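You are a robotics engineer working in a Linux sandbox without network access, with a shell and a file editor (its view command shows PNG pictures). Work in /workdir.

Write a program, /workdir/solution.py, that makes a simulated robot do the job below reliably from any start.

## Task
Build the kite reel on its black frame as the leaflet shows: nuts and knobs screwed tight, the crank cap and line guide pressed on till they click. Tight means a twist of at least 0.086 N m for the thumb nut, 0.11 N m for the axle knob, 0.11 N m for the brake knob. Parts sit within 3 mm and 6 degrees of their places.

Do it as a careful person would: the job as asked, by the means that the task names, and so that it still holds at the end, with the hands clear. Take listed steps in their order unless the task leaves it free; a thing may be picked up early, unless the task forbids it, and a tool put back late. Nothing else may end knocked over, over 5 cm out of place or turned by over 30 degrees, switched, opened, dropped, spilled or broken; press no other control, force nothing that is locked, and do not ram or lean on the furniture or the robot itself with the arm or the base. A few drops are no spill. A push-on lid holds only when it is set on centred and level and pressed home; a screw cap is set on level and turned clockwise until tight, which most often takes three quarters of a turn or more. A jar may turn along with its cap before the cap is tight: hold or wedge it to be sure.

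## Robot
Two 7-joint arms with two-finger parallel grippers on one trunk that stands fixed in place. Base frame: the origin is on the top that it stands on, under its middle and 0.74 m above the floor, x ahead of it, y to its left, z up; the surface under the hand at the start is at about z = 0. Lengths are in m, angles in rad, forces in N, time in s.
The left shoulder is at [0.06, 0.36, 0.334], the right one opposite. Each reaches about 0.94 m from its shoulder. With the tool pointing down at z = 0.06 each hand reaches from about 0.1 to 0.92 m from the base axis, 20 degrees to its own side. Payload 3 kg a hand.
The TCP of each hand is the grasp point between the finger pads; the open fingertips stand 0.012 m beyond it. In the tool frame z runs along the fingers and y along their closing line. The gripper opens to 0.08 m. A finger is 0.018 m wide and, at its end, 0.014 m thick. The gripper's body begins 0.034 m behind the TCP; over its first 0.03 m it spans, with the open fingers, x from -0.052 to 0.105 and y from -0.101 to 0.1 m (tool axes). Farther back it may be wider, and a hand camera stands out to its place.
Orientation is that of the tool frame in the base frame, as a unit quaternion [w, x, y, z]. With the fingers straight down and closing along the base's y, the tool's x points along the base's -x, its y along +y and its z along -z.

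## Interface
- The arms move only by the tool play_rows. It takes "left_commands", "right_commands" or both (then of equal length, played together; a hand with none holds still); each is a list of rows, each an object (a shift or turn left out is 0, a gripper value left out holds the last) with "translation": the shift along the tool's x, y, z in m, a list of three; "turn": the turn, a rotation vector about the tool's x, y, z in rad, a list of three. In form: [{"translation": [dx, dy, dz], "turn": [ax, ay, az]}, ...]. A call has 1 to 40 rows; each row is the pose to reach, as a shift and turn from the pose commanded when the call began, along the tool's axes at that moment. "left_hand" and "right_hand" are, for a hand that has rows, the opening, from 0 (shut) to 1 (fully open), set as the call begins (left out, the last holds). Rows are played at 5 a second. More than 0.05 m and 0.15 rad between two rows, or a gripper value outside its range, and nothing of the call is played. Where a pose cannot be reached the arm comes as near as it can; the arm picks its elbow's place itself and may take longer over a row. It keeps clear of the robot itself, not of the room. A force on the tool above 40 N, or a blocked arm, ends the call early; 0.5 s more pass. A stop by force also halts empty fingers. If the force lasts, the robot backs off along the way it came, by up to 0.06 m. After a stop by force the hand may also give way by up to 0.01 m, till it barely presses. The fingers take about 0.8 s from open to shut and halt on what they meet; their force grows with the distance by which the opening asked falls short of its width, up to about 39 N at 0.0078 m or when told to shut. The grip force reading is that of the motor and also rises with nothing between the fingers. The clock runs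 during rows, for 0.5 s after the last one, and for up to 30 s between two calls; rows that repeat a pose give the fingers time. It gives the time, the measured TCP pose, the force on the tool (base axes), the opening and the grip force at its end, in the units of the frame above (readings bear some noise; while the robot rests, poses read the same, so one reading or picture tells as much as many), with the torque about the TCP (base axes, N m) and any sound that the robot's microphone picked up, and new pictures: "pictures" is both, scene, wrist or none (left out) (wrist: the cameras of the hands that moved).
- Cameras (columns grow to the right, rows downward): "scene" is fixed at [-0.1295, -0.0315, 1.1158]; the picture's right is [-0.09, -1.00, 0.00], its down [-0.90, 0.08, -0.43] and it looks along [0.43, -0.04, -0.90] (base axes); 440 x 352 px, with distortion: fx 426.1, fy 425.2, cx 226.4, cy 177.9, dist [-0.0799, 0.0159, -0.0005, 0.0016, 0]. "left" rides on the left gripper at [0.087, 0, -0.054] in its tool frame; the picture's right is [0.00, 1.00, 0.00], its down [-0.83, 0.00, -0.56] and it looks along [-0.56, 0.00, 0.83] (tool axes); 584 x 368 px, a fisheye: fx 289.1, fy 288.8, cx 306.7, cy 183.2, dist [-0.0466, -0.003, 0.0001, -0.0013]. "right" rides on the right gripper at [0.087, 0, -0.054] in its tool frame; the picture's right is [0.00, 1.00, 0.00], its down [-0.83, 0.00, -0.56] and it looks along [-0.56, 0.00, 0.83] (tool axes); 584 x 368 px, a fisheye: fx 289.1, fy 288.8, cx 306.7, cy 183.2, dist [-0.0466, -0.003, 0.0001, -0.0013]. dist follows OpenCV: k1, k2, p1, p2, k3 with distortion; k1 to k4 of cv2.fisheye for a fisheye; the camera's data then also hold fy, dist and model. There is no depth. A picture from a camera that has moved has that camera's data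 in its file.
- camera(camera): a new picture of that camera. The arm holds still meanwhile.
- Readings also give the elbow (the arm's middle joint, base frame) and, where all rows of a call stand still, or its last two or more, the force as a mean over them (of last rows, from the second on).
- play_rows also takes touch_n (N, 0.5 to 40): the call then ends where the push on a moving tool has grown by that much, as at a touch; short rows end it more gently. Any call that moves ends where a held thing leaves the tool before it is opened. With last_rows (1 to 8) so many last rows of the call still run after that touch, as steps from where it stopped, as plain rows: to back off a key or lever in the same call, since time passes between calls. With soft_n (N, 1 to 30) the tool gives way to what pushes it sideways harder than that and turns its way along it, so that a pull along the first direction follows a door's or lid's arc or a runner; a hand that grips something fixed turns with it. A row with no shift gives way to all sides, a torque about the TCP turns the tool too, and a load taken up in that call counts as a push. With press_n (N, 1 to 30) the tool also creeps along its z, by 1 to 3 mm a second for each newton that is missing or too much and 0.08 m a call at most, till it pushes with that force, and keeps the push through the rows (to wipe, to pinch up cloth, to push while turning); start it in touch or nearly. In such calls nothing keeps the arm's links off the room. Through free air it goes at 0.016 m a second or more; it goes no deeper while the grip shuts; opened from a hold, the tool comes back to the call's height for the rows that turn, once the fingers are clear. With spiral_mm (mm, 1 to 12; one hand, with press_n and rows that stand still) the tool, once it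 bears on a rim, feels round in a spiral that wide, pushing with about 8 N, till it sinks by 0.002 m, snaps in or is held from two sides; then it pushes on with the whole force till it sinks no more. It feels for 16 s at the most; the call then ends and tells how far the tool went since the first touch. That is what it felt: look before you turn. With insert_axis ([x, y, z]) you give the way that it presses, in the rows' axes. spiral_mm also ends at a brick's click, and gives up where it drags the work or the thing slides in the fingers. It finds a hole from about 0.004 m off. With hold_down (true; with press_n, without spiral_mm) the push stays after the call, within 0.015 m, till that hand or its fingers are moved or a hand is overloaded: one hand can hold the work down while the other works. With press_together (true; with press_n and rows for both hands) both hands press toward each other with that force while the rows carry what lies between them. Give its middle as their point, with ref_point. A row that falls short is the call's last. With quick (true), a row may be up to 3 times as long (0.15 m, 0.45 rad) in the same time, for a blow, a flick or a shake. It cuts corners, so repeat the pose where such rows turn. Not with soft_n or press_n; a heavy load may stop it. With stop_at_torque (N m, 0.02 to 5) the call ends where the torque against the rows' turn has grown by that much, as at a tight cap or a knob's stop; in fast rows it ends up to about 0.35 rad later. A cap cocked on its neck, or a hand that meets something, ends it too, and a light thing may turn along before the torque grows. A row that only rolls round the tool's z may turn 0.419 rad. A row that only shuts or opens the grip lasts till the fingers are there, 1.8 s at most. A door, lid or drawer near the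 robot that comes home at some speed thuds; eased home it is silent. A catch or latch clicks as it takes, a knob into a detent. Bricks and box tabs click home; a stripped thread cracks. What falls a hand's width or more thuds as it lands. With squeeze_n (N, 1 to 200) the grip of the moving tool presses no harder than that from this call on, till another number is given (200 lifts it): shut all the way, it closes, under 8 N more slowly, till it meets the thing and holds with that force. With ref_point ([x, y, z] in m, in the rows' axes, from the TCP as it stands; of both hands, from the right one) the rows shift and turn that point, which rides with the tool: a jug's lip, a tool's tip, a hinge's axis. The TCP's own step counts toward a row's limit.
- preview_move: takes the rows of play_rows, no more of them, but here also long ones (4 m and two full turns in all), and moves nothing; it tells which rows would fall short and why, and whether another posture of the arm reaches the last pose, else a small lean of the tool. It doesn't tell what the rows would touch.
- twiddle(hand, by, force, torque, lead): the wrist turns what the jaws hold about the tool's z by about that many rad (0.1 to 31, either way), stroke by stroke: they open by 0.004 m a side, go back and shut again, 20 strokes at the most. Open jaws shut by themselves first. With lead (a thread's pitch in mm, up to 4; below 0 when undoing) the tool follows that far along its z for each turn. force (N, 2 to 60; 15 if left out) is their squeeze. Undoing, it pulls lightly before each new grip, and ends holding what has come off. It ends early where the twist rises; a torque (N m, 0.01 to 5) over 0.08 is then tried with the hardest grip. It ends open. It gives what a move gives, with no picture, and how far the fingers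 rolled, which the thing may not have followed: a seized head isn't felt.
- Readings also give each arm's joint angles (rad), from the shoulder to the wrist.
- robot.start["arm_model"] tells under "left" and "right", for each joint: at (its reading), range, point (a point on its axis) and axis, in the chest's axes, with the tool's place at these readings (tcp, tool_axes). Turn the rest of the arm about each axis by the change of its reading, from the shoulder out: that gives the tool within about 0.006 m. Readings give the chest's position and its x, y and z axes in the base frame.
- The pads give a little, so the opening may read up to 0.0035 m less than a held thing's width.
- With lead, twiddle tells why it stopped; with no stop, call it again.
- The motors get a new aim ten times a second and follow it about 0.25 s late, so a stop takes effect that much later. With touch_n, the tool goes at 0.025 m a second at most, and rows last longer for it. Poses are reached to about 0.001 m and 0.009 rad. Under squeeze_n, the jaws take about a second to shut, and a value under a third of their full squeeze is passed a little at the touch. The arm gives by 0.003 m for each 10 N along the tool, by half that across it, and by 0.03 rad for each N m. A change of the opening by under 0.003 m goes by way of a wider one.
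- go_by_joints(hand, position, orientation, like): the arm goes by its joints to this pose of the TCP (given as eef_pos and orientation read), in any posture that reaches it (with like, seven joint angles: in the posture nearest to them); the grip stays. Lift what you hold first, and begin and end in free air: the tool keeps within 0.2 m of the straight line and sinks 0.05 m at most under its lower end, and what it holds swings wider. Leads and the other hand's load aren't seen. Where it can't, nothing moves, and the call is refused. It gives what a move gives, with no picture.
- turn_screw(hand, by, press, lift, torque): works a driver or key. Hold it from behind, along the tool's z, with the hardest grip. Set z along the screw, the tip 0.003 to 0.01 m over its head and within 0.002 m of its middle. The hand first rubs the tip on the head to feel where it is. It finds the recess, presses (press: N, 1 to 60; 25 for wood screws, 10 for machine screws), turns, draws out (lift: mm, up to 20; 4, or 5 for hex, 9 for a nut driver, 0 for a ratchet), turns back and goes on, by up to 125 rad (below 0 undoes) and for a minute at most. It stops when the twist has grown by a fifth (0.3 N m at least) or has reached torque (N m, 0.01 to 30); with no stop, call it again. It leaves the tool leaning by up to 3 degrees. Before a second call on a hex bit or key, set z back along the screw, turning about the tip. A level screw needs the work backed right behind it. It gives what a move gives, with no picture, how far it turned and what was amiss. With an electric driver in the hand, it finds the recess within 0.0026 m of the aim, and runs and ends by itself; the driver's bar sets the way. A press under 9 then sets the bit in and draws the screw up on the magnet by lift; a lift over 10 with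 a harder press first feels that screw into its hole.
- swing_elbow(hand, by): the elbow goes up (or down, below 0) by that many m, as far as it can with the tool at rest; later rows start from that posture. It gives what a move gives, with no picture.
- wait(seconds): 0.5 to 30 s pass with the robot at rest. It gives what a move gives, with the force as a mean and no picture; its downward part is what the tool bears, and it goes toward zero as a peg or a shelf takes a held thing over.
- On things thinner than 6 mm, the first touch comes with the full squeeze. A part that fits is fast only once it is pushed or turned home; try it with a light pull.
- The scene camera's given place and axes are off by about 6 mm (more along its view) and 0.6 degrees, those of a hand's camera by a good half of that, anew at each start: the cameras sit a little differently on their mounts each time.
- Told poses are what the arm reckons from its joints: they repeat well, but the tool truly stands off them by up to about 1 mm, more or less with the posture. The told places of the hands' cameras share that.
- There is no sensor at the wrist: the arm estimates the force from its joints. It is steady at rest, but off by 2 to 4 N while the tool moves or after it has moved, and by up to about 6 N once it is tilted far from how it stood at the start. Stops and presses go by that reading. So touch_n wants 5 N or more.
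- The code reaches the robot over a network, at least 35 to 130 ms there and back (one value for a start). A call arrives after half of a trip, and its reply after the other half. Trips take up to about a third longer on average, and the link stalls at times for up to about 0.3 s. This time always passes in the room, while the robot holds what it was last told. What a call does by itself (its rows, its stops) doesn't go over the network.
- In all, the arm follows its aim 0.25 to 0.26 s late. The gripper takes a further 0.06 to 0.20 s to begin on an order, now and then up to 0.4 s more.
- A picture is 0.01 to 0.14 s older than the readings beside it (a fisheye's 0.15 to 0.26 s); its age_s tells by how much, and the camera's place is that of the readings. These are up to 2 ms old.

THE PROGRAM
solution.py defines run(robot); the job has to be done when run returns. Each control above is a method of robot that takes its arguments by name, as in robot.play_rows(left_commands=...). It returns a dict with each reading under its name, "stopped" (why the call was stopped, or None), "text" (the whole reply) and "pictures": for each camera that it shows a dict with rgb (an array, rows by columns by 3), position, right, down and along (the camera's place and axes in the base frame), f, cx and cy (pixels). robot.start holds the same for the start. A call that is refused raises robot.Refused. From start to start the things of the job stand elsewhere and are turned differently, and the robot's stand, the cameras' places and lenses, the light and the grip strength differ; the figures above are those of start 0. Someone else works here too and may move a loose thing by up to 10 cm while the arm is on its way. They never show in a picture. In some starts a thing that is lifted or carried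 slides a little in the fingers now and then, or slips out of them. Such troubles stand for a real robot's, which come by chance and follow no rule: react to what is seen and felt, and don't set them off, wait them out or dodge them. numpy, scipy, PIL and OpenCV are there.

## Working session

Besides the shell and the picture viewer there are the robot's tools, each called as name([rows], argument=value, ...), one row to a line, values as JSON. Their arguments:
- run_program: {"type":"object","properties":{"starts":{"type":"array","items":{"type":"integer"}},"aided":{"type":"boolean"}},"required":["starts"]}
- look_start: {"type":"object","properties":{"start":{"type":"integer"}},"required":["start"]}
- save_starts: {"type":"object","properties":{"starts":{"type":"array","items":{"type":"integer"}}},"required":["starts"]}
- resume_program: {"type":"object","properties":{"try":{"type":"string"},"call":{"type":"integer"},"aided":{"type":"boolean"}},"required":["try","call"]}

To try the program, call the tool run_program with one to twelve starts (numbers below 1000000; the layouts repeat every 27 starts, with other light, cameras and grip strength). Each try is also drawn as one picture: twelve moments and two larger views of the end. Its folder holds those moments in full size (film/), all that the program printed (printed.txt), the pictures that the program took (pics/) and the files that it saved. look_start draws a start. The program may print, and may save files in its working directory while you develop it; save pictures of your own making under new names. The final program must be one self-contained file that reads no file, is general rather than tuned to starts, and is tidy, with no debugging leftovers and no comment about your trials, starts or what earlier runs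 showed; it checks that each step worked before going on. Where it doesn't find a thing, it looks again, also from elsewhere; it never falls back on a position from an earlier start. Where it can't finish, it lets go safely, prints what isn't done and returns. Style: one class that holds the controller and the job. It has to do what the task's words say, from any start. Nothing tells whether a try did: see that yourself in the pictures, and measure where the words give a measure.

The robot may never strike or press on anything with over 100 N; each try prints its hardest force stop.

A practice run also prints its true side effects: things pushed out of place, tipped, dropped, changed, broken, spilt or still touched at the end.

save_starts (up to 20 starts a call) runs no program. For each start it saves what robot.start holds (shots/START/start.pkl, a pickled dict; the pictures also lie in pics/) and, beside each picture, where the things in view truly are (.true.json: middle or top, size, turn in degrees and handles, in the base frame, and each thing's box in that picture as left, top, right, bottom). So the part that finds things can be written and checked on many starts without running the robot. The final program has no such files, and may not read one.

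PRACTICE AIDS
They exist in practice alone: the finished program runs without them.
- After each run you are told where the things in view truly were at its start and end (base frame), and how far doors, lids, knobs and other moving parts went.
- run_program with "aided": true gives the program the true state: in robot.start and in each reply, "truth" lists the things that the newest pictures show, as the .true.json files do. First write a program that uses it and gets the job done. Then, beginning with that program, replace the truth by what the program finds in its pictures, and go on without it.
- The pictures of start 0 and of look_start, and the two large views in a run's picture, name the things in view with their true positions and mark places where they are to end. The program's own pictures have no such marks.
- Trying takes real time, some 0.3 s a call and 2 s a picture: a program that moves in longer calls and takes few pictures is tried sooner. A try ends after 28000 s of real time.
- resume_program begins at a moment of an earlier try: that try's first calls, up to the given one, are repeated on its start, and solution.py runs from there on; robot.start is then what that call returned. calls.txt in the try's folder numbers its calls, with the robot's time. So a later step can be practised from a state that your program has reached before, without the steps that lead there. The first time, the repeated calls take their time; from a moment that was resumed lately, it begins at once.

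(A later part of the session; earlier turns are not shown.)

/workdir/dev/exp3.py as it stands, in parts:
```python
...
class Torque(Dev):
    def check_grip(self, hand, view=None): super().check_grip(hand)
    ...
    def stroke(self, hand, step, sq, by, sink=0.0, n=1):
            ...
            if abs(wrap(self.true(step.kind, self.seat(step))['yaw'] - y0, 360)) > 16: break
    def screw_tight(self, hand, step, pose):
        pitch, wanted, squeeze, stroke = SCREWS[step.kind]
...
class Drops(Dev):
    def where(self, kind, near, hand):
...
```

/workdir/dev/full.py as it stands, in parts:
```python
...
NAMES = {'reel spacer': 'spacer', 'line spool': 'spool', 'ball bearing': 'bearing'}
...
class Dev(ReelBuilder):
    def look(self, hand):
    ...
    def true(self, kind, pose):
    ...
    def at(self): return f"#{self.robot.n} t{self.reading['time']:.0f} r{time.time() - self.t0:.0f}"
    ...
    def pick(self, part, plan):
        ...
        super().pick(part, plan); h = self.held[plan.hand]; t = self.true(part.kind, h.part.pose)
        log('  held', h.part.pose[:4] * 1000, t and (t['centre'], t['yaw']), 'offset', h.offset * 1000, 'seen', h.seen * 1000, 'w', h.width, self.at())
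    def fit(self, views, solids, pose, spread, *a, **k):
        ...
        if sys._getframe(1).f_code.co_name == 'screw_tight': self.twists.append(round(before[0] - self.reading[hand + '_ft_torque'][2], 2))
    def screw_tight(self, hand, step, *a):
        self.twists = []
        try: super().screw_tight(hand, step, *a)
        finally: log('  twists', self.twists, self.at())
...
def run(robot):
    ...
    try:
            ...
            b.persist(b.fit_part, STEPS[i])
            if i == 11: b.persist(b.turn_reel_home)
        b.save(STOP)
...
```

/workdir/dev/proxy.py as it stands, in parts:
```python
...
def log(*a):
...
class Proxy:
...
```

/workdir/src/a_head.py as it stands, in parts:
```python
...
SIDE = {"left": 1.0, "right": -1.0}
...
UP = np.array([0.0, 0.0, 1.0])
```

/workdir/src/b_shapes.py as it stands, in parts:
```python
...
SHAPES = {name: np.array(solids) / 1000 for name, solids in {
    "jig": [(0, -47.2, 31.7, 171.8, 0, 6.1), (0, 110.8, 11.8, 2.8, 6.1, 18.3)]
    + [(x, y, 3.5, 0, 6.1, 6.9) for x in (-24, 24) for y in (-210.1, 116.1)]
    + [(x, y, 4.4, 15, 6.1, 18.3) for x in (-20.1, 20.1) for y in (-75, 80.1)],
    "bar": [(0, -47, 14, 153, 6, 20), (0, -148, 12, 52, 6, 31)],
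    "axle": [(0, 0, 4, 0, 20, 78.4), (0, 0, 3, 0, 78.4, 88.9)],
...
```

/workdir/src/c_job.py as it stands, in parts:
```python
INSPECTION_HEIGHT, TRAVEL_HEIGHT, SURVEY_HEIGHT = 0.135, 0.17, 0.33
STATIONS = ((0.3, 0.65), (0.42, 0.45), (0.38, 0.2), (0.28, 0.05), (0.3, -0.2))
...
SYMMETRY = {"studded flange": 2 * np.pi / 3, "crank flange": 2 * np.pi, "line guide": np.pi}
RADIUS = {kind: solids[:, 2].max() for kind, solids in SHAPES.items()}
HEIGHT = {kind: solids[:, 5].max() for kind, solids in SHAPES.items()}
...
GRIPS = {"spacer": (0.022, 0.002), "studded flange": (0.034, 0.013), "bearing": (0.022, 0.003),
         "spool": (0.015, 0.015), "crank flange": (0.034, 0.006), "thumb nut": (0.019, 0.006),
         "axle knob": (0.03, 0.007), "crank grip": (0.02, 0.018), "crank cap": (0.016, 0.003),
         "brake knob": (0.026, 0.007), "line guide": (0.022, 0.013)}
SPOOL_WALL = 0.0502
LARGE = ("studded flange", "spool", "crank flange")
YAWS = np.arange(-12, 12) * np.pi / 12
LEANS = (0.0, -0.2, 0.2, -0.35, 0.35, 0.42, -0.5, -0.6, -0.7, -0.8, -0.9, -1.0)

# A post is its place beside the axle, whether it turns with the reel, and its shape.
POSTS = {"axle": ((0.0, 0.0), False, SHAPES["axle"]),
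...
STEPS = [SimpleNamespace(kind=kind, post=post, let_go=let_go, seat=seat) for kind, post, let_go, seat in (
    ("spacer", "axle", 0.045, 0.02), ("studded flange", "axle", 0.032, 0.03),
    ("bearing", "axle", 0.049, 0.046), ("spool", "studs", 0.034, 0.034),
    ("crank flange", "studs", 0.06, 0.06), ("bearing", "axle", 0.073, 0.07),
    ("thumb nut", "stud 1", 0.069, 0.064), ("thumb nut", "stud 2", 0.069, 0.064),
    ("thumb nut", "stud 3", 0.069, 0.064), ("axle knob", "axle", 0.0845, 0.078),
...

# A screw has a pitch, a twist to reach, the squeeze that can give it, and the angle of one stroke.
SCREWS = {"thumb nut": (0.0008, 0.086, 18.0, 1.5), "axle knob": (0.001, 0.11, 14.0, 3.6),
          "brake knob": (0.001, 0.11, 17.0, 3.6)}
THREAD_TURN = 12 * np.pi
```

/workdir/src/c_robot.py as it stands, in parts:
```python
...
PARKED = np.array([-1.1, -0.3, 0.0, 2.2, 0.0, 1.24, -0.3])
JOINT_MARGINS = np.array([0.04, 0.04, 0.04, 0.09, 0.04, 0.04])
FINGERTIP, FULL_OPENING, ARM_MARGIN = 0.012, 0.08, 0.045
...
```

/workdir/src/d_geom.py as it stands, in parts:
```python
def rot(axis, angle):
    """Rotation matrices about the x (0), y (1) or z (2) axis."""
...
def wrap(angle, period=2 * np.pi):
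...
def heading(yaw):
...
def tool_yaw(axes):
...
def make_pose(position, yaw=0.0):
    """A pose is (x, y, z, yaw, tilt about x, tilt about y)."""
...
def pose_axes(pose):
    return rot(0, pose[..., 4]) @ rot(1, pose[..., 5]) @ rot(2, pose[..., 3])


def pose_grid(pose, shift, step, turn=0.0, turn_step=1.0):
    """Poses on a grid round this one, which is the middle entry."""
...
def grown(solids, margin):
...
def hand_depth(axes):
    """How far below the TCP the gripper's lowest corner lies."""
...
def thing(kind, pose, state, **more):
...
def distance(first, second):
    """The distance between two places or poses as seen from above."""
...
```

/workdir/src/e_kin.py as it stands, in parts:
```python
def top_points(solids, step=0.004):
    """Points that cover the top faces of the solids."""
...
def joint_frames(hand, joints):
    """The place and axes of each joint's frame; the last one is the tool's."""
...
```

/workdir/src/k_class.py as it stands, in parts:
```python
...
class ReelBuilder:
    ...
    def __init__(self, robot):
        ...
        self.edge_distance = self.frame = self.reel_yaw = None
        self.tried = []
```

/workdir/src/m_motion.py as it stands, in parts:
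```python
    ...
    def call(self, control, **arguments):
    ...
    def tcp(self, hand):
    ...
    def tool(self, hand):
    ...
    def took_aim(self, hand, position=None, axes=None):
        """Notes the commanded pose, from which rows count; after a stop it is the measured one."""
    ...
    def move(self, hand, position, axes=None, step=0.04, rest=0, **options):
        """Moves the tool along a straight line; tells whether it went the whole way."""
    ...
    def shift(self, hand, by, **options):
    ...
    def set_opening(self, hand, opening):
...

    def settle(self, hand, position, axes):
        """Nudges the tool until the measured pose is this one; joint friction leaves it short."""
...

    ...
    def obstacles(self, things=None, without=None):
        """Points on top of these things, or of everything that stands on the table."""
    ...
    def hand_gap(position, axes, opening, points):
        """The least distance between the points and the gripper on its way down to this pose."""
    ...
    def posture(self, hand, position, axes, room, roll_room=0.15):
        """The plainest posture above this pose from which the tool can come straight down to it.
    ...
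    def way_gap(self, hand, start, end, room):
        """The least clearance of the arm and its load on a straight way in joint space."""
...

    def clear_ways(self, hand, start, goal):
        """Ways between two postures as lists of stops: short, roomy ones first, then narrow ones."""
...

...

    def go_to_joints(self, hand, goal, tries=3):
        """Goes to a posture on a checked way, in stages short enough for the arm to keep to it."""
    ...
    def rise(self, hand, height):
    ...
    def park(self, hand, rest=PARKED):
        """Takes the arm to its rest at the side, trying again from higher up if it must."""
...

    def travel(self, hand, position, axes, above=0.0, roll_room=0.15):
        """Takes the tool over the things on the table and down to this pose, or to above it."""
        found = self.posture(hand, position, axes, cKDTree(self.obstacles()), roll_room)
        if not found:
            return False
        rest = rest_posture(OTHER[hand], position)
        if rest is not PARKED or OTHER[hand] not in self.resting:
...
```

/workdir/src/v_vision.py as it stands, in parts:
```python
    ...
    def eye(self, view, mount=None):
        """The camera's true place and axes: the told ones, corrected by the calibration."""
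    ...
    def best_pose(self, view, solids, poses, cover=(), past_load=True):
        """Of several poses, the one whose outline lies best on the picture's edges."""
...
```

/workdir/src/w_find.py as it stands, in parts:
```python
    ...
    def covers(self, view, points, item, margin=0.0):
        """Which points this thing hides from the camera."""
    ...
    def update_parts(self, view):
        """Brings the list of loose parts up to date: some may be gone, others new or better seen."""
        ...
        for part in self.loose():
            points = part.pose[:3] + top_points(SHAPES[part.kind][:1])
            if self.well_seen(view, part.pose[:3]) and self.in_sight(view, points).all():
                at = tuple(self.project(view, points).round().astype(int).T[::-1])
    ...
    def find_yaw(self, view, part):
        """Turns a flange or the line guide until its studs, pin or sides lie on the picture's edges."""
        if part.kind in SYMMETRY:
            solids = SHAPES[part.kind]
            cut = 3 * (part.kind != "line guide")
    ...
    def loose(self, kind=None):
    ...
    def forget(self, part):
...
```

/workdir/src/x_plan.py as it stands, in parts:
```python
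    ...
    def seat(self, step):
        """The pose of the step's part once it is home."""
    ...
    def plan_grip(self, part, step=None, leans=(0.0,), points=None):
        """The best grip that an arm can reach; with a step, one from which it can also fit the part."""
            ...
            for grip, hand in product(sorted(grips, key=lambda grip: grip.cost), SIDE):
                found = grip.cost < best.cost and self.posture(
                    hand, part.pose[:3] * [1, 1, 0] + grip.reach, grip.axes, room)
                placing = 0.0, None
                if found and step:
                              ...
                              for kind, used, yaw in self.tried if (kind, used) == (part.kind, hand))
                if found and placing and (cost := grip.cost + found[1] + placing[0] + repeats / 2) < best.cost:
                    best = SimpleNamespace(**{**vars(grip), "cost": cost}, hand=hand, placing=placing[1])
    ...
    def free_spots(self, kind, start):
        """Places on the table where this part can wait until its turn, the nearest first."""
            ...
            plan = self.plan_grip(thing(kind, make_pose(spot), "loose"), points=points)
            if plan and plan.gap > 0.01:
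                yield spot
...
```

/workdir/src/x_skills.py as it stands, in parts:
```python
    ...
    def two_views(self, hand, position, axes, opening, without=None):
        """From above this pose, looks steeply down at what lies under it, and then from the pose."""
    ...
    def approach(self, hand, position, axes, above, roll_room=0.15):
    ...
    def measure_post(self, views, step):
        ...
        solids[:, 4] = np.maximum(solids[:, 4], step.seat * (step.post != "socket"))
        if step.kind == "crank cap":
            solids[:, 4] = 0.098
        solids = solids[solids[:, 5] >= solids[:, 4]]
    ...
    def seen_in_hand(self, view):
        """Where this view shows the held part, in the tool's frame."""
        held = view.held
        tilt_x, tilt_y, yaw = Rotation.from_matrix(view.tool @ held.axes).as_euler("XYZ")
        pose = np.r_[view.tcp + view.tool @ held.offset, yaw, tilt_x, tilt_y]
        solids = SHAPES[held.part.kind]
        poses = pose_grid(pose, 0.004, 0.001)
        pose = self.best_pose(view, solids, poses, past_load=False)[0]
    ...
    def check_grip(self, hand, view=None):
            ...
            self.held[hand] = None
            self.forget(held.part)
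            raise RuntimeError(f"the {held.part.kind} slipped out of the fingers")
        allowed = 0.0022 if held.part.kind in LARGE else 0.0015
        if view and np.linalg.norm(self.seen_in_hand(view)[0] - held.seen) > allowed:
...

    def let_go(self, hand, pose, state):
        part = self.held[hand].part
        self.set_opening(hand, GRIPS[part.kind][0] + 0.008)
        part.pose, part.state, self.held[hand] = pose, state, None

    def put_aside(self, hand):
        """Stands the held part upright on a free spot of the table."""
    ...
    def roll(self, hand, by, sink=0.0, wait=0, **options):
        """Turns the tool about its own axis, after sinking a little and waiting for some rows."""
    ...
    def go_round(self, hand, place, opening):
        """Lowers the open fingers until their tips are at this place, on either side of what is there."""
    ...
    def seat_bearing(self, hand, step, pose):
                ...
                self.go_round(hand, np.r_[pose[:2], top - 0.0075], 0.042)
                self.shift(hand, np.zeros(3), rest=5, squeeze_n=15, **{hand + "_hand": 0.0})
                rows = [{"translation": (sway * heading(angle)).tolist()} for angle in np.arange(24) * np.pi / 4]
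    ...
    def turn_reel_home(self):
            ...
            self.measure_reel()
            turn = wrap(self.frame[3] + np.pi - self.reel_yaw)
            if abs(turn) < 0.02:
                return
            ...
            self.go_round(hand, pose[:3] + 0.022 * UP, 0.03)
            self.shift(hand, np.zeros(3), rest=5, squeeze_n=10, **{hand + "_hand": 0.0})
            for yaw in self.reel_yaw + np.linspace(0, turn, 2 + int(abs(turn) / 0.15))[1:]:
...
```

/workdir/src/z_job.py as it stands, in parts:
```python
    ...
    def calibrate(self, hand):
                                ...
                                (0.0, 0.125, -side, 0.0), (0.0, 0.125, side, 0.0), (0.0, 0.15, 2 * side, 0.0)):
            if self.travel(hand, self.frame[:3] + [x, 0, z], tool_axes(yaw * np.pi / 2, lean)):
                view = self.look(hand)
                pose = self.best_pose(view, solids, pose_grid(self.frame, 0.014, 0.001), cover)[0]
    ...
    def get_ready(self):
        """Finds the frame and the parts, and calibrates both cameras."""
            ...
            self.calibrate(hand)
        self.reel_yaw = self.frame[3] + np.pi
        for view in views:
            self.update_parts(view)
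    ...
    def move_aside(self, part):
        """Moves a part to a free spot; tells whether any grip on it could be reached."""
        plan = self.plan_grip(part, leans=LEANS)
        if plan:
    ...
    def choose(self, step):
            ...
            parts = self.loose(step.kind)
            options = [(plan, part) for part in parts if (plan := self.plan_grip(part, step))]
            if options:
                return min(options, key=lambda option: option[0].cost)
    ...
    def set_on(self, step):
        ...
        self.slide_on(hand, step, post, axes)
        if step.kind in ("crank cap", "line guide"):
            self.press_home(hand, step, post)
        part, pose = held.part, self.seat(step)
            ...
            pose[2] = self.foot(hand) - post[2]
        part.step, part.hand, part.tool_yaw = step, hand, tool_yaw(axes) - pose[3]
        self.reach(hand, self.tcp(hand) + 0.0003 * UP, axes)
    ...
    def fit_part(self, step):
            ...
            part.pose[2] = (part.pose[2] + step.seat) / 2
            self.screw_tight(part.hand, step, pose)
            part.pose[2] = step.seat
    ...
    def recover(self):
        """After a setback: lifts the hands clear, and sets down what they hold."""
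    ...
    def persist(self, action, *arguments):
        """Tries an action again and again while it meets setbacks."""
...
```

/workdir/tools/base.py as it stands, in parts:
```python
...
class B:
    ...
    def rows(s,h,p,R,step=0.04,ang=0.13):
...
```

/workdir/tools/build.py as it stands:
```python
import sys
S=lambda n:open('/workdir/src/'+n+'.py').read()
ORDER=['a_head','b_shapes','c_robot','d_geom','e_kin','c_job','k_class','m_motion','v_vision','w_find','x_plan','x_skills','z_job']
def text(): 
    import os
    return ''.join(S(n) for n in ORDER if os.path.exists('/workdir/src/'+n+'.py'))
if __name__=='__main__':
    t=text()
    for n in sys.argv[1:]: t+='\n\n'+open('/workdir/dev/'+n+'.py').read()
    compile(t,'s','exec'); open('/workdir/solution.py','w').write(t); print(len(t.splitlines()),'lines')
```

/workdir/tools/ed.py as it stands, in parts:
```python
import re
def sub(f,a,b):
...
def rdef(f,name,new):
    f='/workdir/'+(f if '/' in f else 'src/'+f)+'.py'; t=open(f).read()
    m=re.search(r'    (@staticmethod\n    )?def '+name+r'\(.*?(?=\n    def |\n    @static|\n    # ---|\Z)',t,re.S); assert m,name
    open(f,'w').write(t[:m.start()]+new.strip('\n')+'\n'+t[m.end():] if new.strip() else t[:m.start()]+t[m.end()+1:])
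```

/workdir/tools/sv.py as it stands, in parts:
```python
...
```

View /workdir/view/m.png

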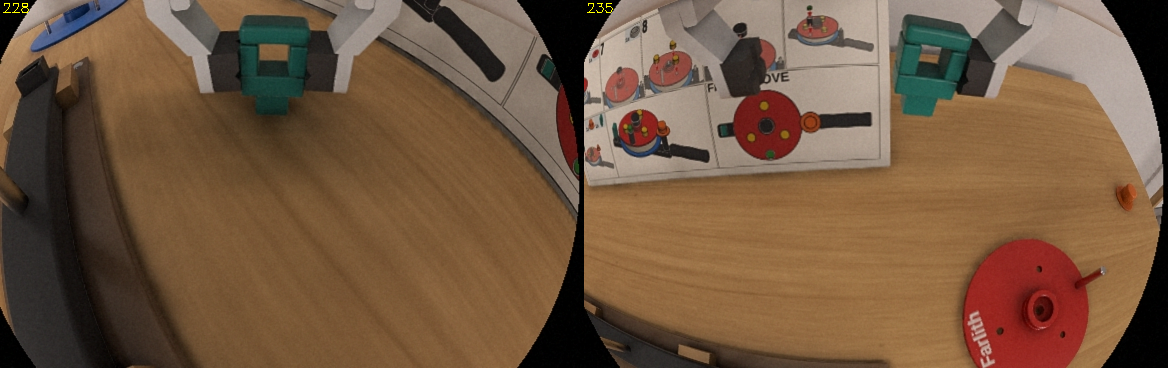

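```bash
cd /workdir/tools; export OMP_NUM_THREADS=1; grep -h -B1 -E "heard: (snap|click)" ../runs/028_start*/log.txt | grep -E 'heard' | cut -c1-170
cat > _a.py <<'E'
from ed import *
sub('d_geom','''    return rot(0, pose[..., 4]) @ rot(1, pose[..., 5]) @ rot(2, pose[..., 3])
''','''    return rot(2, pose[..., 3]) @ rot(0, pose[..., 4]) @ rot(1, pose[..., 5])


def toppled(pose):
    return pose_axes(pose)[2, 2] < 0.7


def part_depth(kind, axes):
    """How far below the middle of its foot a part with these axes reaches."""
    _, _, a, b, bottom, top = grown(SHAPES[kind], 0.0).T
    side = np.where(b > 0, a * abs(axes[2, 0]) + b * abs(axes[2, 1]), a * np.hypot(*axes[2, :2]))
    return max(0.0, (side - np.minimum(bottom * axes[2, 2], top * axes[2, 2])).max())


def resting_pose(kind, middle, angles):
    """The pose of a part that rests at these angles with its middle over this spot."""
    axes = pose_axes(np.r_[middle, angles])
    return np.r_[middle[:2] - axes[:2, 2] * HEIGHT[kind] / 2, middle[2] + part_depth(kind, axes), angles]


def middle_of(part):
    return part.pose[:3] + pose_axes(part.pose)[:, 2] * HEIGHT[part.kind] / 2
''')
sub('x_skills','''        tilt_x, tilt_y, yaw = Rotation.from_matrix(view.tool @ held.axes).as_euler("XYZ")
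        pose = np.r_[view.tcp + view.tool @ held.offset, yaw, tilt_x, tilt_y]
''','''        pose = np.r_[view.tcp + view.tool @ held.offset,
                     Rotation.from_matrix(view.tool @ held.axes).as_euler("ZXY")]
''')
sub('x_skills','allowed = 0.0022 if held.part.kind in LARGE else 0.0015','allowed = 0.0022 if held.part.kind in LARGE else 0.0032')
sub('x_skills','''            self.forget(held.part)
            raise RuntimeError(f"the {held.part.kind} slipped''','''            self.forget(held.part)
            self.dropped.add(held.part.kind)
            raise RuntimeError(f"the {held.part.kind} slipped''')
sub('k_class','self.tried = []','self.tried, self.dropped = [], set()')

# ways
rdef('m_motion','go_to_joints','''
    def go_to_joints(self, hand, goal):
        """Goes to a posture on a checked way, in stages short enough for the arm to keep to it."""
        way = next(self.clear_ways(hand, self.joints(hand), goal), None)
        return way is not None and all(
            self.go_stage(hand, joints) for a, b in zip(way, way[1:])
            for joints in np.linspace(a, b, 2 + int(np.abs(b - a)[:6].max() / 1.2))[1:])

    def go_stage(self, hand, goal):
        """Goes by the joints; where that is refused, the tool is led along the same way by rows."""
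        place, axes = joint_frames(hand, goal)[6]
        try:
            reply = self.call("go_by_joints", hand=hand, position=place.tolist(), like=goal.tolist(),
                              orientation=np.roll(Rotation.from_matrix(axes).as_quat(), 1).tolist())
        except self.robot.Refused:
            return all(self.move(hand, *joint_frames(hand, joints)[6])
                       for joints in np.linspace(self.joints(hand), goal, 6)[1:])
        self.took_aim(hand, None if reply["stopped"] else place, axes)
        return not reply["stopped"]
''')
rdef('m_motion','clear_ways','''
    def clear_way(self, hand, start, goal):
        """The stops of a short and roomy way between two postures, or else of the least narrow one."""
        room = cKDTree(self.obstacles())
        wanted = min(0.025, *(self.way_gap(hand, end, end, room) - 0.004 for end in (start, goal)))

        def candidates():
            yield np.array([start, goal])
            stations = [found[0] for (x, y), z in product(STATIONS, (0.2, 0.34))
                        if (found := self.posture(hand, np.array([x, y * SIDE[hand], z]),
                                                  tool_axes(0.0), room))]
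            detours = [np.array([start, *stops, goal]) for count in (1, 2)
                       for stops in permutations(stations, count)]
            detours.sort(key=lambda way: np.linalg.norm(np.diff(way[:, :6], axis=0), axis=1).sum())
            yield from detours[:60]

        narrow = []
        for way in candidates():
            way[:, 6] = np.linspace(start[6], goal[6], len(way))
            gap = min(self.way_gap(hand, a, b, room) for a, b in zip(way, way[1:]))
            if gap >= wanted:
                return way
            if gap >= wanted - 0.017:
                narrow.append((gap - 0.003 * len(way), way))
        return max(narrow, key=lambda entry: entry[0], default=(0, None))[1]
''')
sub('m_motion','next(self.clear_ways(hand, self.joints(hand), goal), None)','self.clear_way(hand, self.joints(hand), goal)')
sub('a_head','islice, ','')
sub('c_robot','0.04, 0.04, 0.04, 0.09,','0.04, 0.04, 0.04, 0.11,')

# calibration
sub('z_job','''            if self.travel(hand, self.frame[:3] + [x, 0, z], tool_axes(yaw * np.pi / 2, lean)):
''','''            axes = tool_axes(yaw * np.pi / 2, lean)
            places = [self.frame[:3] + [x + aside, -side * aside, z] for aside in (0.0, 0.025, 0.05)]
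            if any(self.travel(hand, place, axes, limit=limit) for limit in (2.0, np.inf) for place in places):
''')
sub('m_motion','def travel(self, hand, position, axes, above=0.0, roll_room=0.15):','def travel(self, hand, position, axes, above=0.0, roll_room=0.15, limit=np.inf):')
sub('m_motion','''        if not found:
            return False
        rest =''','''        if not found or found[1] > limit:
            return False
        rest =''')
sub('z_job','self.reel_yaw = self.frame[3] + np.pi\n','self.reel_yaw = self.frame[3] + BUILDING_YAW\n')
sub('x_plan','plan.gap > 0.01:','plan.gap > 0.005:')

# toppled parts
sub('c_job','''YAWS = np.arange''','''TOPPLING = ("thumb nut", "axle knob", "crank grip", "crank cap", "brake knob", "line guide")
LYING = {"brake knob": [(2.0, 0.0)], "line guide": [(np.pi / 2, 0.0), (0.0, np.pi / 2)]}
YAWS = np.arange''')
sub('c_job','''# A screw has a pitch, a twist to reach, the squeeze that can give it, and the angle of one stroke.
SCREWS = {"thumb nut": (0.0008, 0.086, 18.0, 1.5), "axle knob": (0.001, 0.11, 14.0, 3.6),
          "brake knob": (0.001, 0.11, 17.0, 3.6)}
THREAD_TURN = 12 * np.pi
''','''# A screw has a pitch, a twist to reach, the squeeze that can give it, and the angle of one stroke.
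SCREWS = {"thumb nut": (0.0008, 0.086, 20.0, 1.5), "axle knob": (0.001, 0.11, 24.0, 3.6),
          "brake knob": (0.001, 0.11, 28.0, 3.6)}
THREAD_TURN = 12 * np.pi

# The reel is built with its crank over the frame's bar, so that pressing the cap on cannot tip it.
BUILDING_YAW, FINAL_YAW = 1.75, np.pi
''')
rdef('w_find','compare','''
    def attitudes(self, kind):
        """The yaws and tilts at which a part may rest; only one that was dropped may lie on its side."""
        angles = [(yaw, 0.0, 0.0) for yaw in np.arange(4 if kind == "line guide" else 1) * np.pi / 4]
        if kind in self.dropped and kind in TOPPLING:
            angles += [(yaw, *tilts) for yaw in YAWS for tilts in LYING.get(kind, [(np.pi / 2, 0.0)])]
        return angles

    def compare(self, view, kind, ground, blob, clear):
        """Rests a part of this kind where the patch is, and rates how well their outlines agree."""
        thin = (slice(None, None, 1 + len(blob) // 70),) * 2
        ground, blob, clear = ground[thin], blob[thin], clear[thin]
        place, middle = self.eye(view)[0], ground[blob].mean(0)
        best = thing(kind, None, "loose", worth=-1.0)
        for angles in self.attitudes(kind):
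            share = SHAPES[kind][0, 5] / 2 / place[2]
            part = thing(kind, resting_pose(kind, middle + share * (place - middle) * [1, 1, 0], angles), "loose")
            for step in range(4):
                shape = self.covers(view, ground, part)
                if step < 3 and (shape & clear).any():
                    part.pose[:3] += (1 - share) * (middle - ground[shape & clear].mean(0))
            part.worth = ((shape & blob).sum() / ((shape | blob) & clear).sum()
                          * min(1.0, 1.5 * (shape & clear).sum() / max(1, shape.sum())))
            best = max(best, part, key=lambda guess: guess.worth)
        return best
''')
sub('w_find','''            points = part.pose[:3] + top_points(SHAPES[part.kind][:1])
''','''            points = part.pose[:3] + top_points(SHAPES[part.kind][:1]) @ pose_axes(part.pose).T
''')
sub('w_find','        if part.kind in SYMMETRY:\n','        if part.kind in SYMMETRY and not toppled(part.pose):\n')
rdef('x_plan','grips','''
    def holds(self, part, lean):
        """The tool's axes, its place from the part's foot, the width there and a cost, for each hold."""
        width, tips = GRIPS[part.kind]
        yaws = {"studded flange": part.pose[3] + np.arange(6) * np.pi / 3,
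                "line guide": part.pose[3] + np.array([0.5, 1.5]) * np.pi}.get(part.kind, YAWS)
        sine, cosine = abs(np.sin(lean)), np.cos(lean)
        corner, depth = FINGERTIP * sine - 0.009 * cosine, FINGERTIP * cosine + 0.009 * sine
        height = max(tips + (depth if lean else FINGERTIP), hand_depth(tool_axes(0.0, lean)) + 0.002)
        sides = (-1, 1) if part.kind == "spool" else (0,)
        for yaw, side, beyond in product(yaws, sides, (0.001, 0.005) if lean else (0.0,)):
            axes, ahead = tool_axes(yaw, lean), max(corner, 0.0) + beyond
            if height - depth + (ahead - corner) * sine / cosine <= max(tips + 0.004, HEIGHT[part.kind] - 0.002):
                reach = side * SPOOL_WALL * axes[:, 1] + height * UP - np.sign(lean) * ahead * heading(yaw)
                yield axes, reach, width, 150 * beyond

    def righting_holds(self, part, lean):
        """Holds across a toppled part, leaning toward its top so that the hand can tip it up."""
        own = pose_axes(part.pose)
        on_head, width = own[2, 2] < -0.7, GRIPS[part.kind][0]
        width = 2 * RADIUS[part.kind] if on_head else width / 2 if part.pose[5] else width
        waist = own[:, 2] * HEIGHT[part.kind] * (0.37 if on_head else 0.63)
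        for yaw in YAWS if on_head else [np.arctan2(own[1, 2], own[0, 2]) + np.pi * (lean > 0)]:
            axes = tool_axes(yaw, lean)
            lack = hand_depth(axes) + 0.0015 - waist[2] - part_depth(part.kind, own)
            yield axes, waist - axes[:, 2] * max(0.004, lack / np.cos(lean)), width, 0.0

    def grips(self, part, lean, points):
        """The ways of closing the fingers on the part that keep the hand off these points."""
        if "flange" in part.kind:
            pins = top_points(SHAPES[part.kind][3:]) @ pose_axes(part.pose).T
            points = np.vstack([points, part.pose[:3] + pins])
        for axes, reach, width, cost in (self.righting_holds if toppled(part.pose) else self.holds)(part, lean):
            for opening in (width + 0.014, width + 0.007):
                gap = self.hand_gap(part.pose[:3] + reach, axes, opening, points)
                if gap > 0.008 or gap > 0.0025 and opening < width + 0.01:
                    yield SimpleNamespace(
                        axes=axes, reach=reach, width=width, opening=opening, gap=gap, lean=lean,
                        offset=-reach @ axes, part_axes=axes.T @ pose_axes(part.pose),
                        cost=cost + 3 * abs(lean) + 0.1 * abs(wrap(tool_yaw(axes)))
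                        + 100 * max(0.012 - gap, 0) + 30 * (width + 0.014 - opening))
                    break
''')
sub('x_plan','''                found = grip.cost < best.cost and self.posture(
                    hand, part.pose[:3] * [1, 1, 0] + grip.reach, grip.axes, room)
''','''                found = grip.cost < best.cost and self.posture(hand, part.pose[:3] + grip.reach, grip.axes, room)
''')
sub('x_plan','+ repeats / 2) <','+ 0.7 * repeats) <')
rdef('x_skills','pick','''
    def find_again(self, part, plan, above):
        """Looks at a loose part from above its grip; gives it and its pose as this arm measures it."""
        kind, position = part.kind, part.pose[:3] + plan.reach
        self.set_opening(plan.hand, plan.opening)
        self.approach(plan.hand, position, plan.axes, above + 0.06)
        views = self.two_views(plan.hand, position + above * UP, plan.axes, plan.opening)
        for view in views:
            self.update_parts(view)
        found = next((other for other in self.loose(kind) if distance(other.pose, part.pose) < 0.012), None)
        if not found or np.abs(found.pose[4:] - part.pose[4:]).max() > 0.1:
            raise RuntimeError(f"the {kind} is no longer where it was")
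        period = 2 * np.pi if 0 < part.pose[4:].sum() < 3 else SYMMETRY.get(kind, 0.0)
        pose, turn = found.pose.copy(), 0.1 * (period > 0)
        pose[3] = part.pose[3] + (period and wrap(pose[3] - part.pose[3], period))
        pose = self.best_pose(views[0], SHAPES[kind], pose_grid(pose, 0.004, 0.001, 2 * turn, 0.04))[0]
        pose, worth = self.fit(views, SHAPES[kind], pose, [0.003, 0.003, 0.001, turn, 0, 0])
        if worth < 0.3:
            self.forget(found)
            raise RuntimeError(f"what was taken for the {kind} does not look like it")
        found.pose[[0, 1, 3]] = pose[[0, 1, 3]]
        return found, pose

    def pick(self, part, plan):
        """Finds the part again from close by, grips it as planned and lifts it."""
        hand, kind, planned = plan.hand, part.kind, part.pose[3]
        above = max(HEIGHT[kind] + 0.03 - plan.reach[2], 0.025)
        part, pose = self.find_again(part, plan, above)
        axes, position = rot(2, pose[3] - planned) @ plan.axes, pose[:3] + rot(2, pose[3] - planned) @ plan.reach
        if (abs(pose[3] - planned) > 0.3
                or self.hand_gap(position, axes, plan.opening, self.obstacles(without=part)) < 0.0015):
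            raise RuntimeError(f"the {kind} needs another grip")
        self.reach(hand, position + above * UP, axes)
        self.settle(hand, position + above * UP, axes)
        self.move(hand, self.aim[hand][0] - above * UP, step=0.02, touch_n=10)
        if np.linalg.norm(self.tcp(hand) - position) > 0.003:
            raise RuntimeError(f"the fingers did not get down round the {kind}")
        self.shut(hand, 25 if kind == "line guide" else 200)
        if not -0.005 < self.width(hand) - plan.width < 0.002:
            self.set_opening(hand, plan.opening)
            raise RuntimeError(f"the fingers did not close on the {kind}")
        offset = (pose[:3] - self.tcp(hand)) @ self.tool(hand)
        offset[1] = plan.offset[1]
        part.state = "held"
        held = self.held[hand] = SimpleNamespace(
            part=part, offset=offset, axes=self.tool(hand).T @ pose_axes(pose), width=self.width(hand))
        held.seen = toppled(pose) or self.seen_in_hand(self.look(hand))[0]
        self.shift(hand, 0.02 * UP, step=0.005)
        self.check_grip(hand)
        self.shift(hand, (TRAVEL_HEIGHT - self.aim[hand][0][2]) * UP, step=0.02)
        self.check_grip(hand)
''')
sub('m_motion','''    def settle(self''','''    def shut(self, hand, squeeze):
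        self.shift(hand, np.zeros(3), rest=5, squeeze_n=squeeze, **{hand + "_hand": 0.0})

    def settle(self''')
sub('x_skills','self.shift(hand, np.zeros(3), rest=5, squeeze_n=15, **{hand + "_hand": 0.0})','self.shut(hand, 15)')
rdef('x_skills','let_go','''
    def let_go(self, hand, pose, state):
        held = self.held[hand]
        self.set_opening(hand, held.width + 0.01)
        held.part.pose, held.part.state, self.held[hand] = pose, state, None
''')
rdef('x_skills','put_aside','''
    @staticmethod
    def setting_lean(held):
        """The tool's lean that stands the held part up as far as the table allows, and its height then."""
        upright = np.arctan2(-held.axes[0, 2], -held.axes[2, 2])
        for lean in np.linspace(np.clip(upright, -1.2, 0.7), 0.0, 30):
            axes = tool_axes(0.0, lean)
            height = part_depth(held.part.kind, axes @ held.axes) - (axes @ held.offset)[2]
            if hand_depth(axes) < height + 0.0025:
                break
        return lean, max(height, hand_depth(axes) + 0.001), abs(upright - lean) < 0.03

    def put_aside(self, hand):
        """Sets the held part down on a free spot of the table, as nearly upright as the hand can."""
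        held = self.held[hand]
        kind, (lean, height, stands) = held.part.kind, self.setting_lean(held)
        self.rise(hand, TRAVEL_HEIGHT)
        yaws = sorted(YAWS[::2], key=lambda yaw: abs(wrap(yaw - tool_yaw(self.tool(hand)))))
        for spot in self.free_spots(kind, self.tcp(hand) * [1, 1, 0]):
            points = self.obstacles()
            if np.linalg.norm(points[:, :2] - spot[:2], axis=1).min() < RADIUS[kind] + 0.03:
                continue
            for axes in (tool_axes(yaw, lean) for yaw in yaws):
                position = np.r_[(spot - axes @ held.offset)[:2], height]
                if self.hand_gap(position, axes, 0.05, points) > 0.01 and self.travel(hand, position, axes, 0.07):
                    break
            else:
                self.check_grip(hand)
                continue
            self.check_grip(hand)
            self.update_parts(self.look(hand))
            if np.linalg.norm(self.obstacles()[:, :2] - spot[:2], axis=1).min() > RADIUS[kind] + 0.025:
                self.reach(hand, position + 0.015 * UP)
                self.move(hand, position - 0.004 * stands * UP, step=0.003, rest=2, touch_n=6)
                self.check_grip(hand)
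                held.part.trust = 0.0
                self.let_go(hand, make_pose(spot, np.arctan2(*(axes @ held.axes)[[1, 0], 0])), "loose")
                self.shift(hand, 0.05 * UP, step=0.01)
                self.update_parts(self.look(hand))
                return
        raise RuntimeError(f"there is no room to set the {kind} down")
''')
sub('z_job','plan = self.plan_grip(part, leans=LEANS)','plan = self.plan_grip(part, leans=RIGHTING_LEANS if toppled(part.pose) else LEANS)')
sub('z_job','for part in parts if (plan := self.plan_grip(part, step))]','for part in parts\n                       if not toppled(part.pose) and (plan := self.plan_grip(part, step))]')
sub('c_job','-0.9, -1.0)\n','-0.9, -1.0)\nRIGHTING_LEANS = (0.42, -0.9)\n')

# screwing and turning the reel
rdef('x_skills','screw_tight','''
    def screw_tight(self, part, pose):
        """Turns the part at this pose stroke by stroke, down its thread and until the fingers slip on it.

        The squeeze limits the twist, which is read as the torque that goes when the fingers open.
        """
        hand, (pitch, wanted, squeeze, stroke) = part.hand, SCREWS[part.kind]
        (width, tips), depth = GRIPS[part.kind], max(0.0, pose[2] - part.step.seat)
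        self.go_round(hand, pose[:3] + tips * UP, width + 0.008)
        ahead, twists = 0.0, []
        while len(twists) < 30:
            seated = part.turned > THREAD_TURN + 1
            by = 0.7 if seated else min(stroke, THREAD_TURN + 1.7 - part.turned)
            self.roll(hand, -by / 2 - ahead)
            sink = min(depth, pitch * by / 2 / np.pi)
            self.roll(hand, by, sink, 5, squeeze_n=squeeze, **{hand + "_hand": 0.0})
            gripped, loaded = self.width(hand), self.reading[hand + "_ft_torque"][2]
            self.set_opening(hand, width + 0.008)
            if gripped < width - 0.005:
                break
            part.turned, ahead, depth = part.turned + by, by / 2, depth - sink
            if seated:
                twists.append(loaded - self.reading[hand + "_ft_torque"][2])
                if len(twists) >= 5 and np.mean(twists[-6:]) > wanted + 0.01:
                    self.roll(hand, -ahead)
                    return
                squeeze += 1.0 * (4 < len(twists) < 11)
        raise RuntimeError(f"the {part.kind} does not get tight")
''')
sub('z_job','self.screw_tight(part.hand, step, pose)','self.screw_tight(part, pose)')
sub('z_job','part.step, part.hand, part.tool_yaw = step, hand, tool_yaw(axes) - pose[3]','part.step, part.hand, part.tool_yaw, part.turned = step, hand, tool_yaw(axes) - pose[3], 0.0')
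sub('x_skills','turn = wrap(self.frame[3] + np.pi - self.reel_yaw)\n            if abs(turn) < 0.02:','turn = wrap(self.frame[3] + FINAL_YAW - self.reel_yaw)\n            if abs(turn) < 0.035:')
sub('x_skills','self.shift(hand, np.zeros(3), rest=5, squeeze_n=10, **{hand + "_hand": 0.0})','self.shut(hand, 10)')
sub('z_job','''            if step.kind == "crank cap":
                self.persist(self.turn_reel_home)''','''            if step.kind in ("crank cap", "line guide"):
                self.persist(self.turn_reel_home)''')
sub('dev/full','if i == 11:','if i in (11, 13):')
E
python3 _a.py && python3 build.py proxy full && grep -n "1, 1, 0\]" ../src/*.py | cut -c1-170
```

```text
   #1761 play_rows {'press_n': 10, 'spiral_mm': 2} [275.5 -57.2 112.5] F [0.5, -0.8, 4.1] T [0.01, -0.01, 0.09] w 0.0148 the left tool went since the first touch: [-0.002
   #1778 play_rows {'touch_n': 10} [276.1 -58.6 111.5] F [0.3, -0.3, -1.0] T [-0.13, -0.08, 0.05] w 0.0151 heard: snap | stopped in row 3 (right hand): TOUCH
   #2124 play_rows {'touch_n': 6} [335.3  31.9  46.7] F [-1.1, 0.7, -1.2] T [-0.08, -0.1, -0.02] w 0.0216 heard: snap
   #1469 play_rows {'touch_n': 10} [275.7  46.1 111.5] F [-5.4, -0.6, 10.5] T [0.16, 0.17, -0.1] w 0.015 heard: snap
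   #1822 play_rows {'touch_n': 10} [335.3 132.8  45.9] F [-0.5, 0.8, 0.7] T [-0.31, 0.04, 0.29] w 0.0216 heard: snap | stopped in row 4 (left hand): TOUCH
   #1498 play_rows {'touch_n': 10} [276.7 -52.6 113.4] F [-0.4, -2.1, 1.2] T [0.32, -0.13, 0.04] w 0.0151 heard: snap | stopped in row 4 (left hand): TOUCH
   #1849 play_rows {'touch_n': 6} [335.6  31.9  46.6] F [-1.1, -0.6, 1.1] T [0.1, -0.12, -0.02] w 0.0216 heard: snap
1727 lines
../src/w_find.py:187:            part = thing(kind, resting_pose(kind, middle + share * (place - middle) * [1, 1, 0], angles), "loose")
../src/x_plan.py:8:        return make_pose(self.frame[:3] * [1, 1, 0] + rot(2, yaw) @ np.r_[place, step.seat], yaw)
../src/x_skills.py:34:                places = part.pose[:3] + own[:, :3] * [1, 1, 0] @ rot(2, part.pose[3]).T
../src/x_skills.py:68:        view, pose = self.look(hand), make_pose(self.frame[:3] * [1, 1, 0], self.reel_yaw)
../src/x_skills.py:186:        for spot in self.free_spots(kind, self.tcp(hand) * [1, 1, 0]):
```

```bash
cd /workdir; export OMP_NUM_THREADS=1; cat > dev/exp3.py <<'E'
def which(robot, starts):
    return next(s for s in starts if np.allclose(pickle.load(open(f'/workdir/shots/{s}/start.pkl', 'rb'))['left_eef_pos'], robot.start['left_eef_pos'], atol=1e-3))
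class Drops(Dev):
    def update_parts(self, view):
        super().update_parts(view)
        for p in self.loose():
            t = self.true(p.kind, p.pose)
            if p.view is view and p.kind in self.dropped and t and distance(np.array(t['centre']), middle_of(p)) < 0.02:
                log('    SEEN', getattr(view, 'n', 0), p.kind, middle_of(p) * 1000, np.degrees(p.pose[3:]).round(), round(p.worth, 2), 'true', t['centre'], t['yaw'], t['tilt'])
                if t['tilt'] > 160 and p.kind in TOPPLING and p.kind != 'crank grip': p.pose = resting_pose(p.kind, middle_of(p) * [1, 1, 0], (p.pose[3], np.pi, 0.0))
    def where(self, kind, near, hand):
        self.look(hand); T = list(self.truth)
        T += self.robot.camera(camera='scene').get('truth') or []
        others = [middle_of(p) for p in self.parts if p.kind == kind]
        T = [t for t in T if NAMES.get(t['name'], t['name']) == kind and all(distance(np.array(t['centre']), o) > 0.012 for o in others)]
        return min(T, key=lambda t: distance(np.array(t['centre']), near), default=None)
    def see(self, kind, c):
        for hand, yaw in product(sorted(SIDE, key=lambda hand: -SIDE[hand] * c[1]), sorted(YAWS[::3], key=abs)):
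            if self.travel(hand, c * [1, 1, 0] + 0.14 * UP + 0.03 * heading(yaw), tool_axes(yaw)):
                self.update_parts(self.look(hand)); break
        return next((p for p in self.loose(kind) if distance(middle_of(p), c) < 0.02), None)
    def drop(self, part, k, post=None, lean=0.0):
        plan = self.plan_grip(part)
        if not plan: return None
        self.pick(part, plan); hand = plan.hand; part = self.held[hand].part; kind = part.kind
        spots = [post] if post is not None else self.free_spots(kind, np.array([0.4, 0.25 * SIDE[hand], 0]))
        z = 0.17 if not lean else 0.07
        for spot in spots:
            if any(self.travel(hand, spot * [1, 1, 0] + z * UP, tool_axes(yaw, lean)) for yaw in (0.0, 1.0, -1.0)): break
        else: raise RuntimeError('no travel')
        self.move(hand, self.aim[hand][0] + (0.03 * (k % 2) * (not lean)) * heading(k), step=0.006 + 0.008 * (k % 3), rest=2, **{hand + '_hand': 0.9})
        self.held[hand] = None; self.forget(part); self.dropped.add(kind); self.call('wait', seconds=2)
        self.rise(hand, 0.17); self.park(hand)
        t = self.where(kind, spot, hand)
        log('DROP', kind, 'post' if post is not None else '', lean, t and (round(float(distance(np.array(t['centre']), spot)), 3), t['centre'], t['size'], t['yaw'], t['tilt']), self.at())
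        if not t: return None
        new = self.see(kind, np.array(t['centre']))
        if not new:
            log('  NOT SEEN', self.robot.n)
            if t['centre'][2] < 0.03: self.parts.append(thing(kind, make_pose(np.array(t['centre']) * [1, 1, 0]), 'down'))
            else: self.parts.append(thing(kind, make_pose(np.array(t['centre'])), 'down'))
        return new
    def right(self, kind):
        for _ in range(5):
            part = next((p for p in self.loose(kind) if toppled(p.pose)), None)
            if not part: return
            log('RIGHT', kind, part.pose * 1000)
            try:
                if not self.move_aside(part): log('  no grip'); part.state = 'down'; return
                t = self.true(kind, self.tcp(self.tried and self.last)); log('RIGHTED', t and (t['centre'], t['yaw'], t['tilt']), self.at())
            except RuntimeError as e:
                log('!!', e); self.setbacks = 0; self.recover()
            self.tried = []
    def put_aside(self, hand):
        self.last = hand; log('  lean', self.setting_lean(self.held[hand])); super().put_aside(hand)
def run(robot):
    s = which(robot, (15, 24, 1, 14))
    b = Drops(Proxy(robot)); b.t0 = time.time(); b.setbacks = 0; b.truth = []; k = 0
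    def trial(kind, post=None, lean=0.0):
        nonlocal k
        parts = [p for p in b.loose(kind) if not toppled(p.pose) and b.plan_grip(p)]; k += 1
        if not parts or time.time() - b.t0 > 1700: return
        try:
            new = b.drop(parts[-1], k, post, lean); down = new and toppled(new.pose); b.right(kind); return down
        except RuntimeError as e:
            log('!!', e); b.setbacks = 0; b.recover()
    try:
        b.get_ready()
        if s == 15:
            for i in (0, 1): b.persist(b.fit_part, STEPS[i])
            for _ in range(3): trial('bearing', b.frame[:3] + [0.01, 0.01, 0])
            for i in (3, 4): b.persist(b.fit_part, STEPS[i])
            for _ in range(2):
                for i in (6, 7, 8, 9, 10, 11, 12, 13): trial(STEPS[i].kind, b.seat(STEPS[i])[:3])
        else:
            kinds = ['crank grip', 'line guide', 'thumb nut', 'crank cap', 'axle knob', 'brake knob']
            kinds = {24: kinds, 1: kinds[::-1], 14: kinds[2:] + kinds[:2]}[s]
            for kind in kinds * 2:
                trial(kind) or trial(kind) or trial(kind, lean=-1.1)
    except Exception as e:
        log(traceback.format_exc()); sys.stdout.write(f'FAILED {e!r} {b.at()}\n')
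E
python3 - <<'E'
import sys; sys.path.insert(0,'tools')
from ed import *
sub('dev/full','def screw_tight(self, hand, step, *a):','def screw_tight(self, *a):')
sub('dev/full','super().screw_tight(hand, step, *a)','super().screw_tight(*a)')
sub('dev/full',"'seen', h.seen * 1000,","'seen', h.seen * 1000.0,")
E
python3 tools/build.py proxy full exp3; cd tools; timeout 500 python3 plantest.py 11 14 20 2 | cut -c1-500
```

```text
1810 lines
11 14 PRE line guide(0.41,-0.03)r-0.50 c2.4; ok bearing(0.09,0.08)r+0.00 c3.3; bearing(0.20,-0.44)l-0.50 c3.2; thumb nut(0.06,-0.24)l+0.20 c1.7; axle knob(0.28,-0.43)l+0.20 c1.1; crank cap(0.07,0.21)r+0.20 c2.4; brake knob(0.22,-0.50)r-0.60 c2.8 [44s]
14 14 PRE bearing(0.21,0.11)r+0.00 c1.2; PRE crank grip(0.20,0.15)r+0.00 c0.0; PRE crank cap(0.36,0.29)r+0.00 c0.4; studded flange(0.21,0.49)l-0.50 c6.0; crank flange(0.14,-0.21)l+0.00 c0.7; ok thumb nut(0.10,0.08)r+0.00 c3.3; axle knob(0.30,-0.20)l+0.00 c0.1 [19s]
20 13 PRE bearing(0.42,-0.22)l+0.00 c0.0; PRE axle knob(0.27,-0.17)l+0.00 c0.2; bearing(0.10,0.02)r+0.42 c3.1; crank cap(0.16,0.26)r+0.20 c1.9; ok brake knob(0.46,-0.66)r+0.00 c3.7; line guide(0.11,0.21) NONE [40s]
2 15 PRE bearing(0.27,-0.19)l+0.00 c0.0; PRE crank cap(0.26,-0.12)l+0.00 c1.2; PRE crank cap(0.26,-0.13)l+0.00 c0.1; ok spacer(0.07,0.15)r+0.00 c3.3; crank flange(0.34,-0.45)l+0.42 c1.8; ok brake knob(0.31,-0.61)r+0.00 c4.3; line guide(0.08,-0.06)l-0.80 c4.2 [26s]
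```

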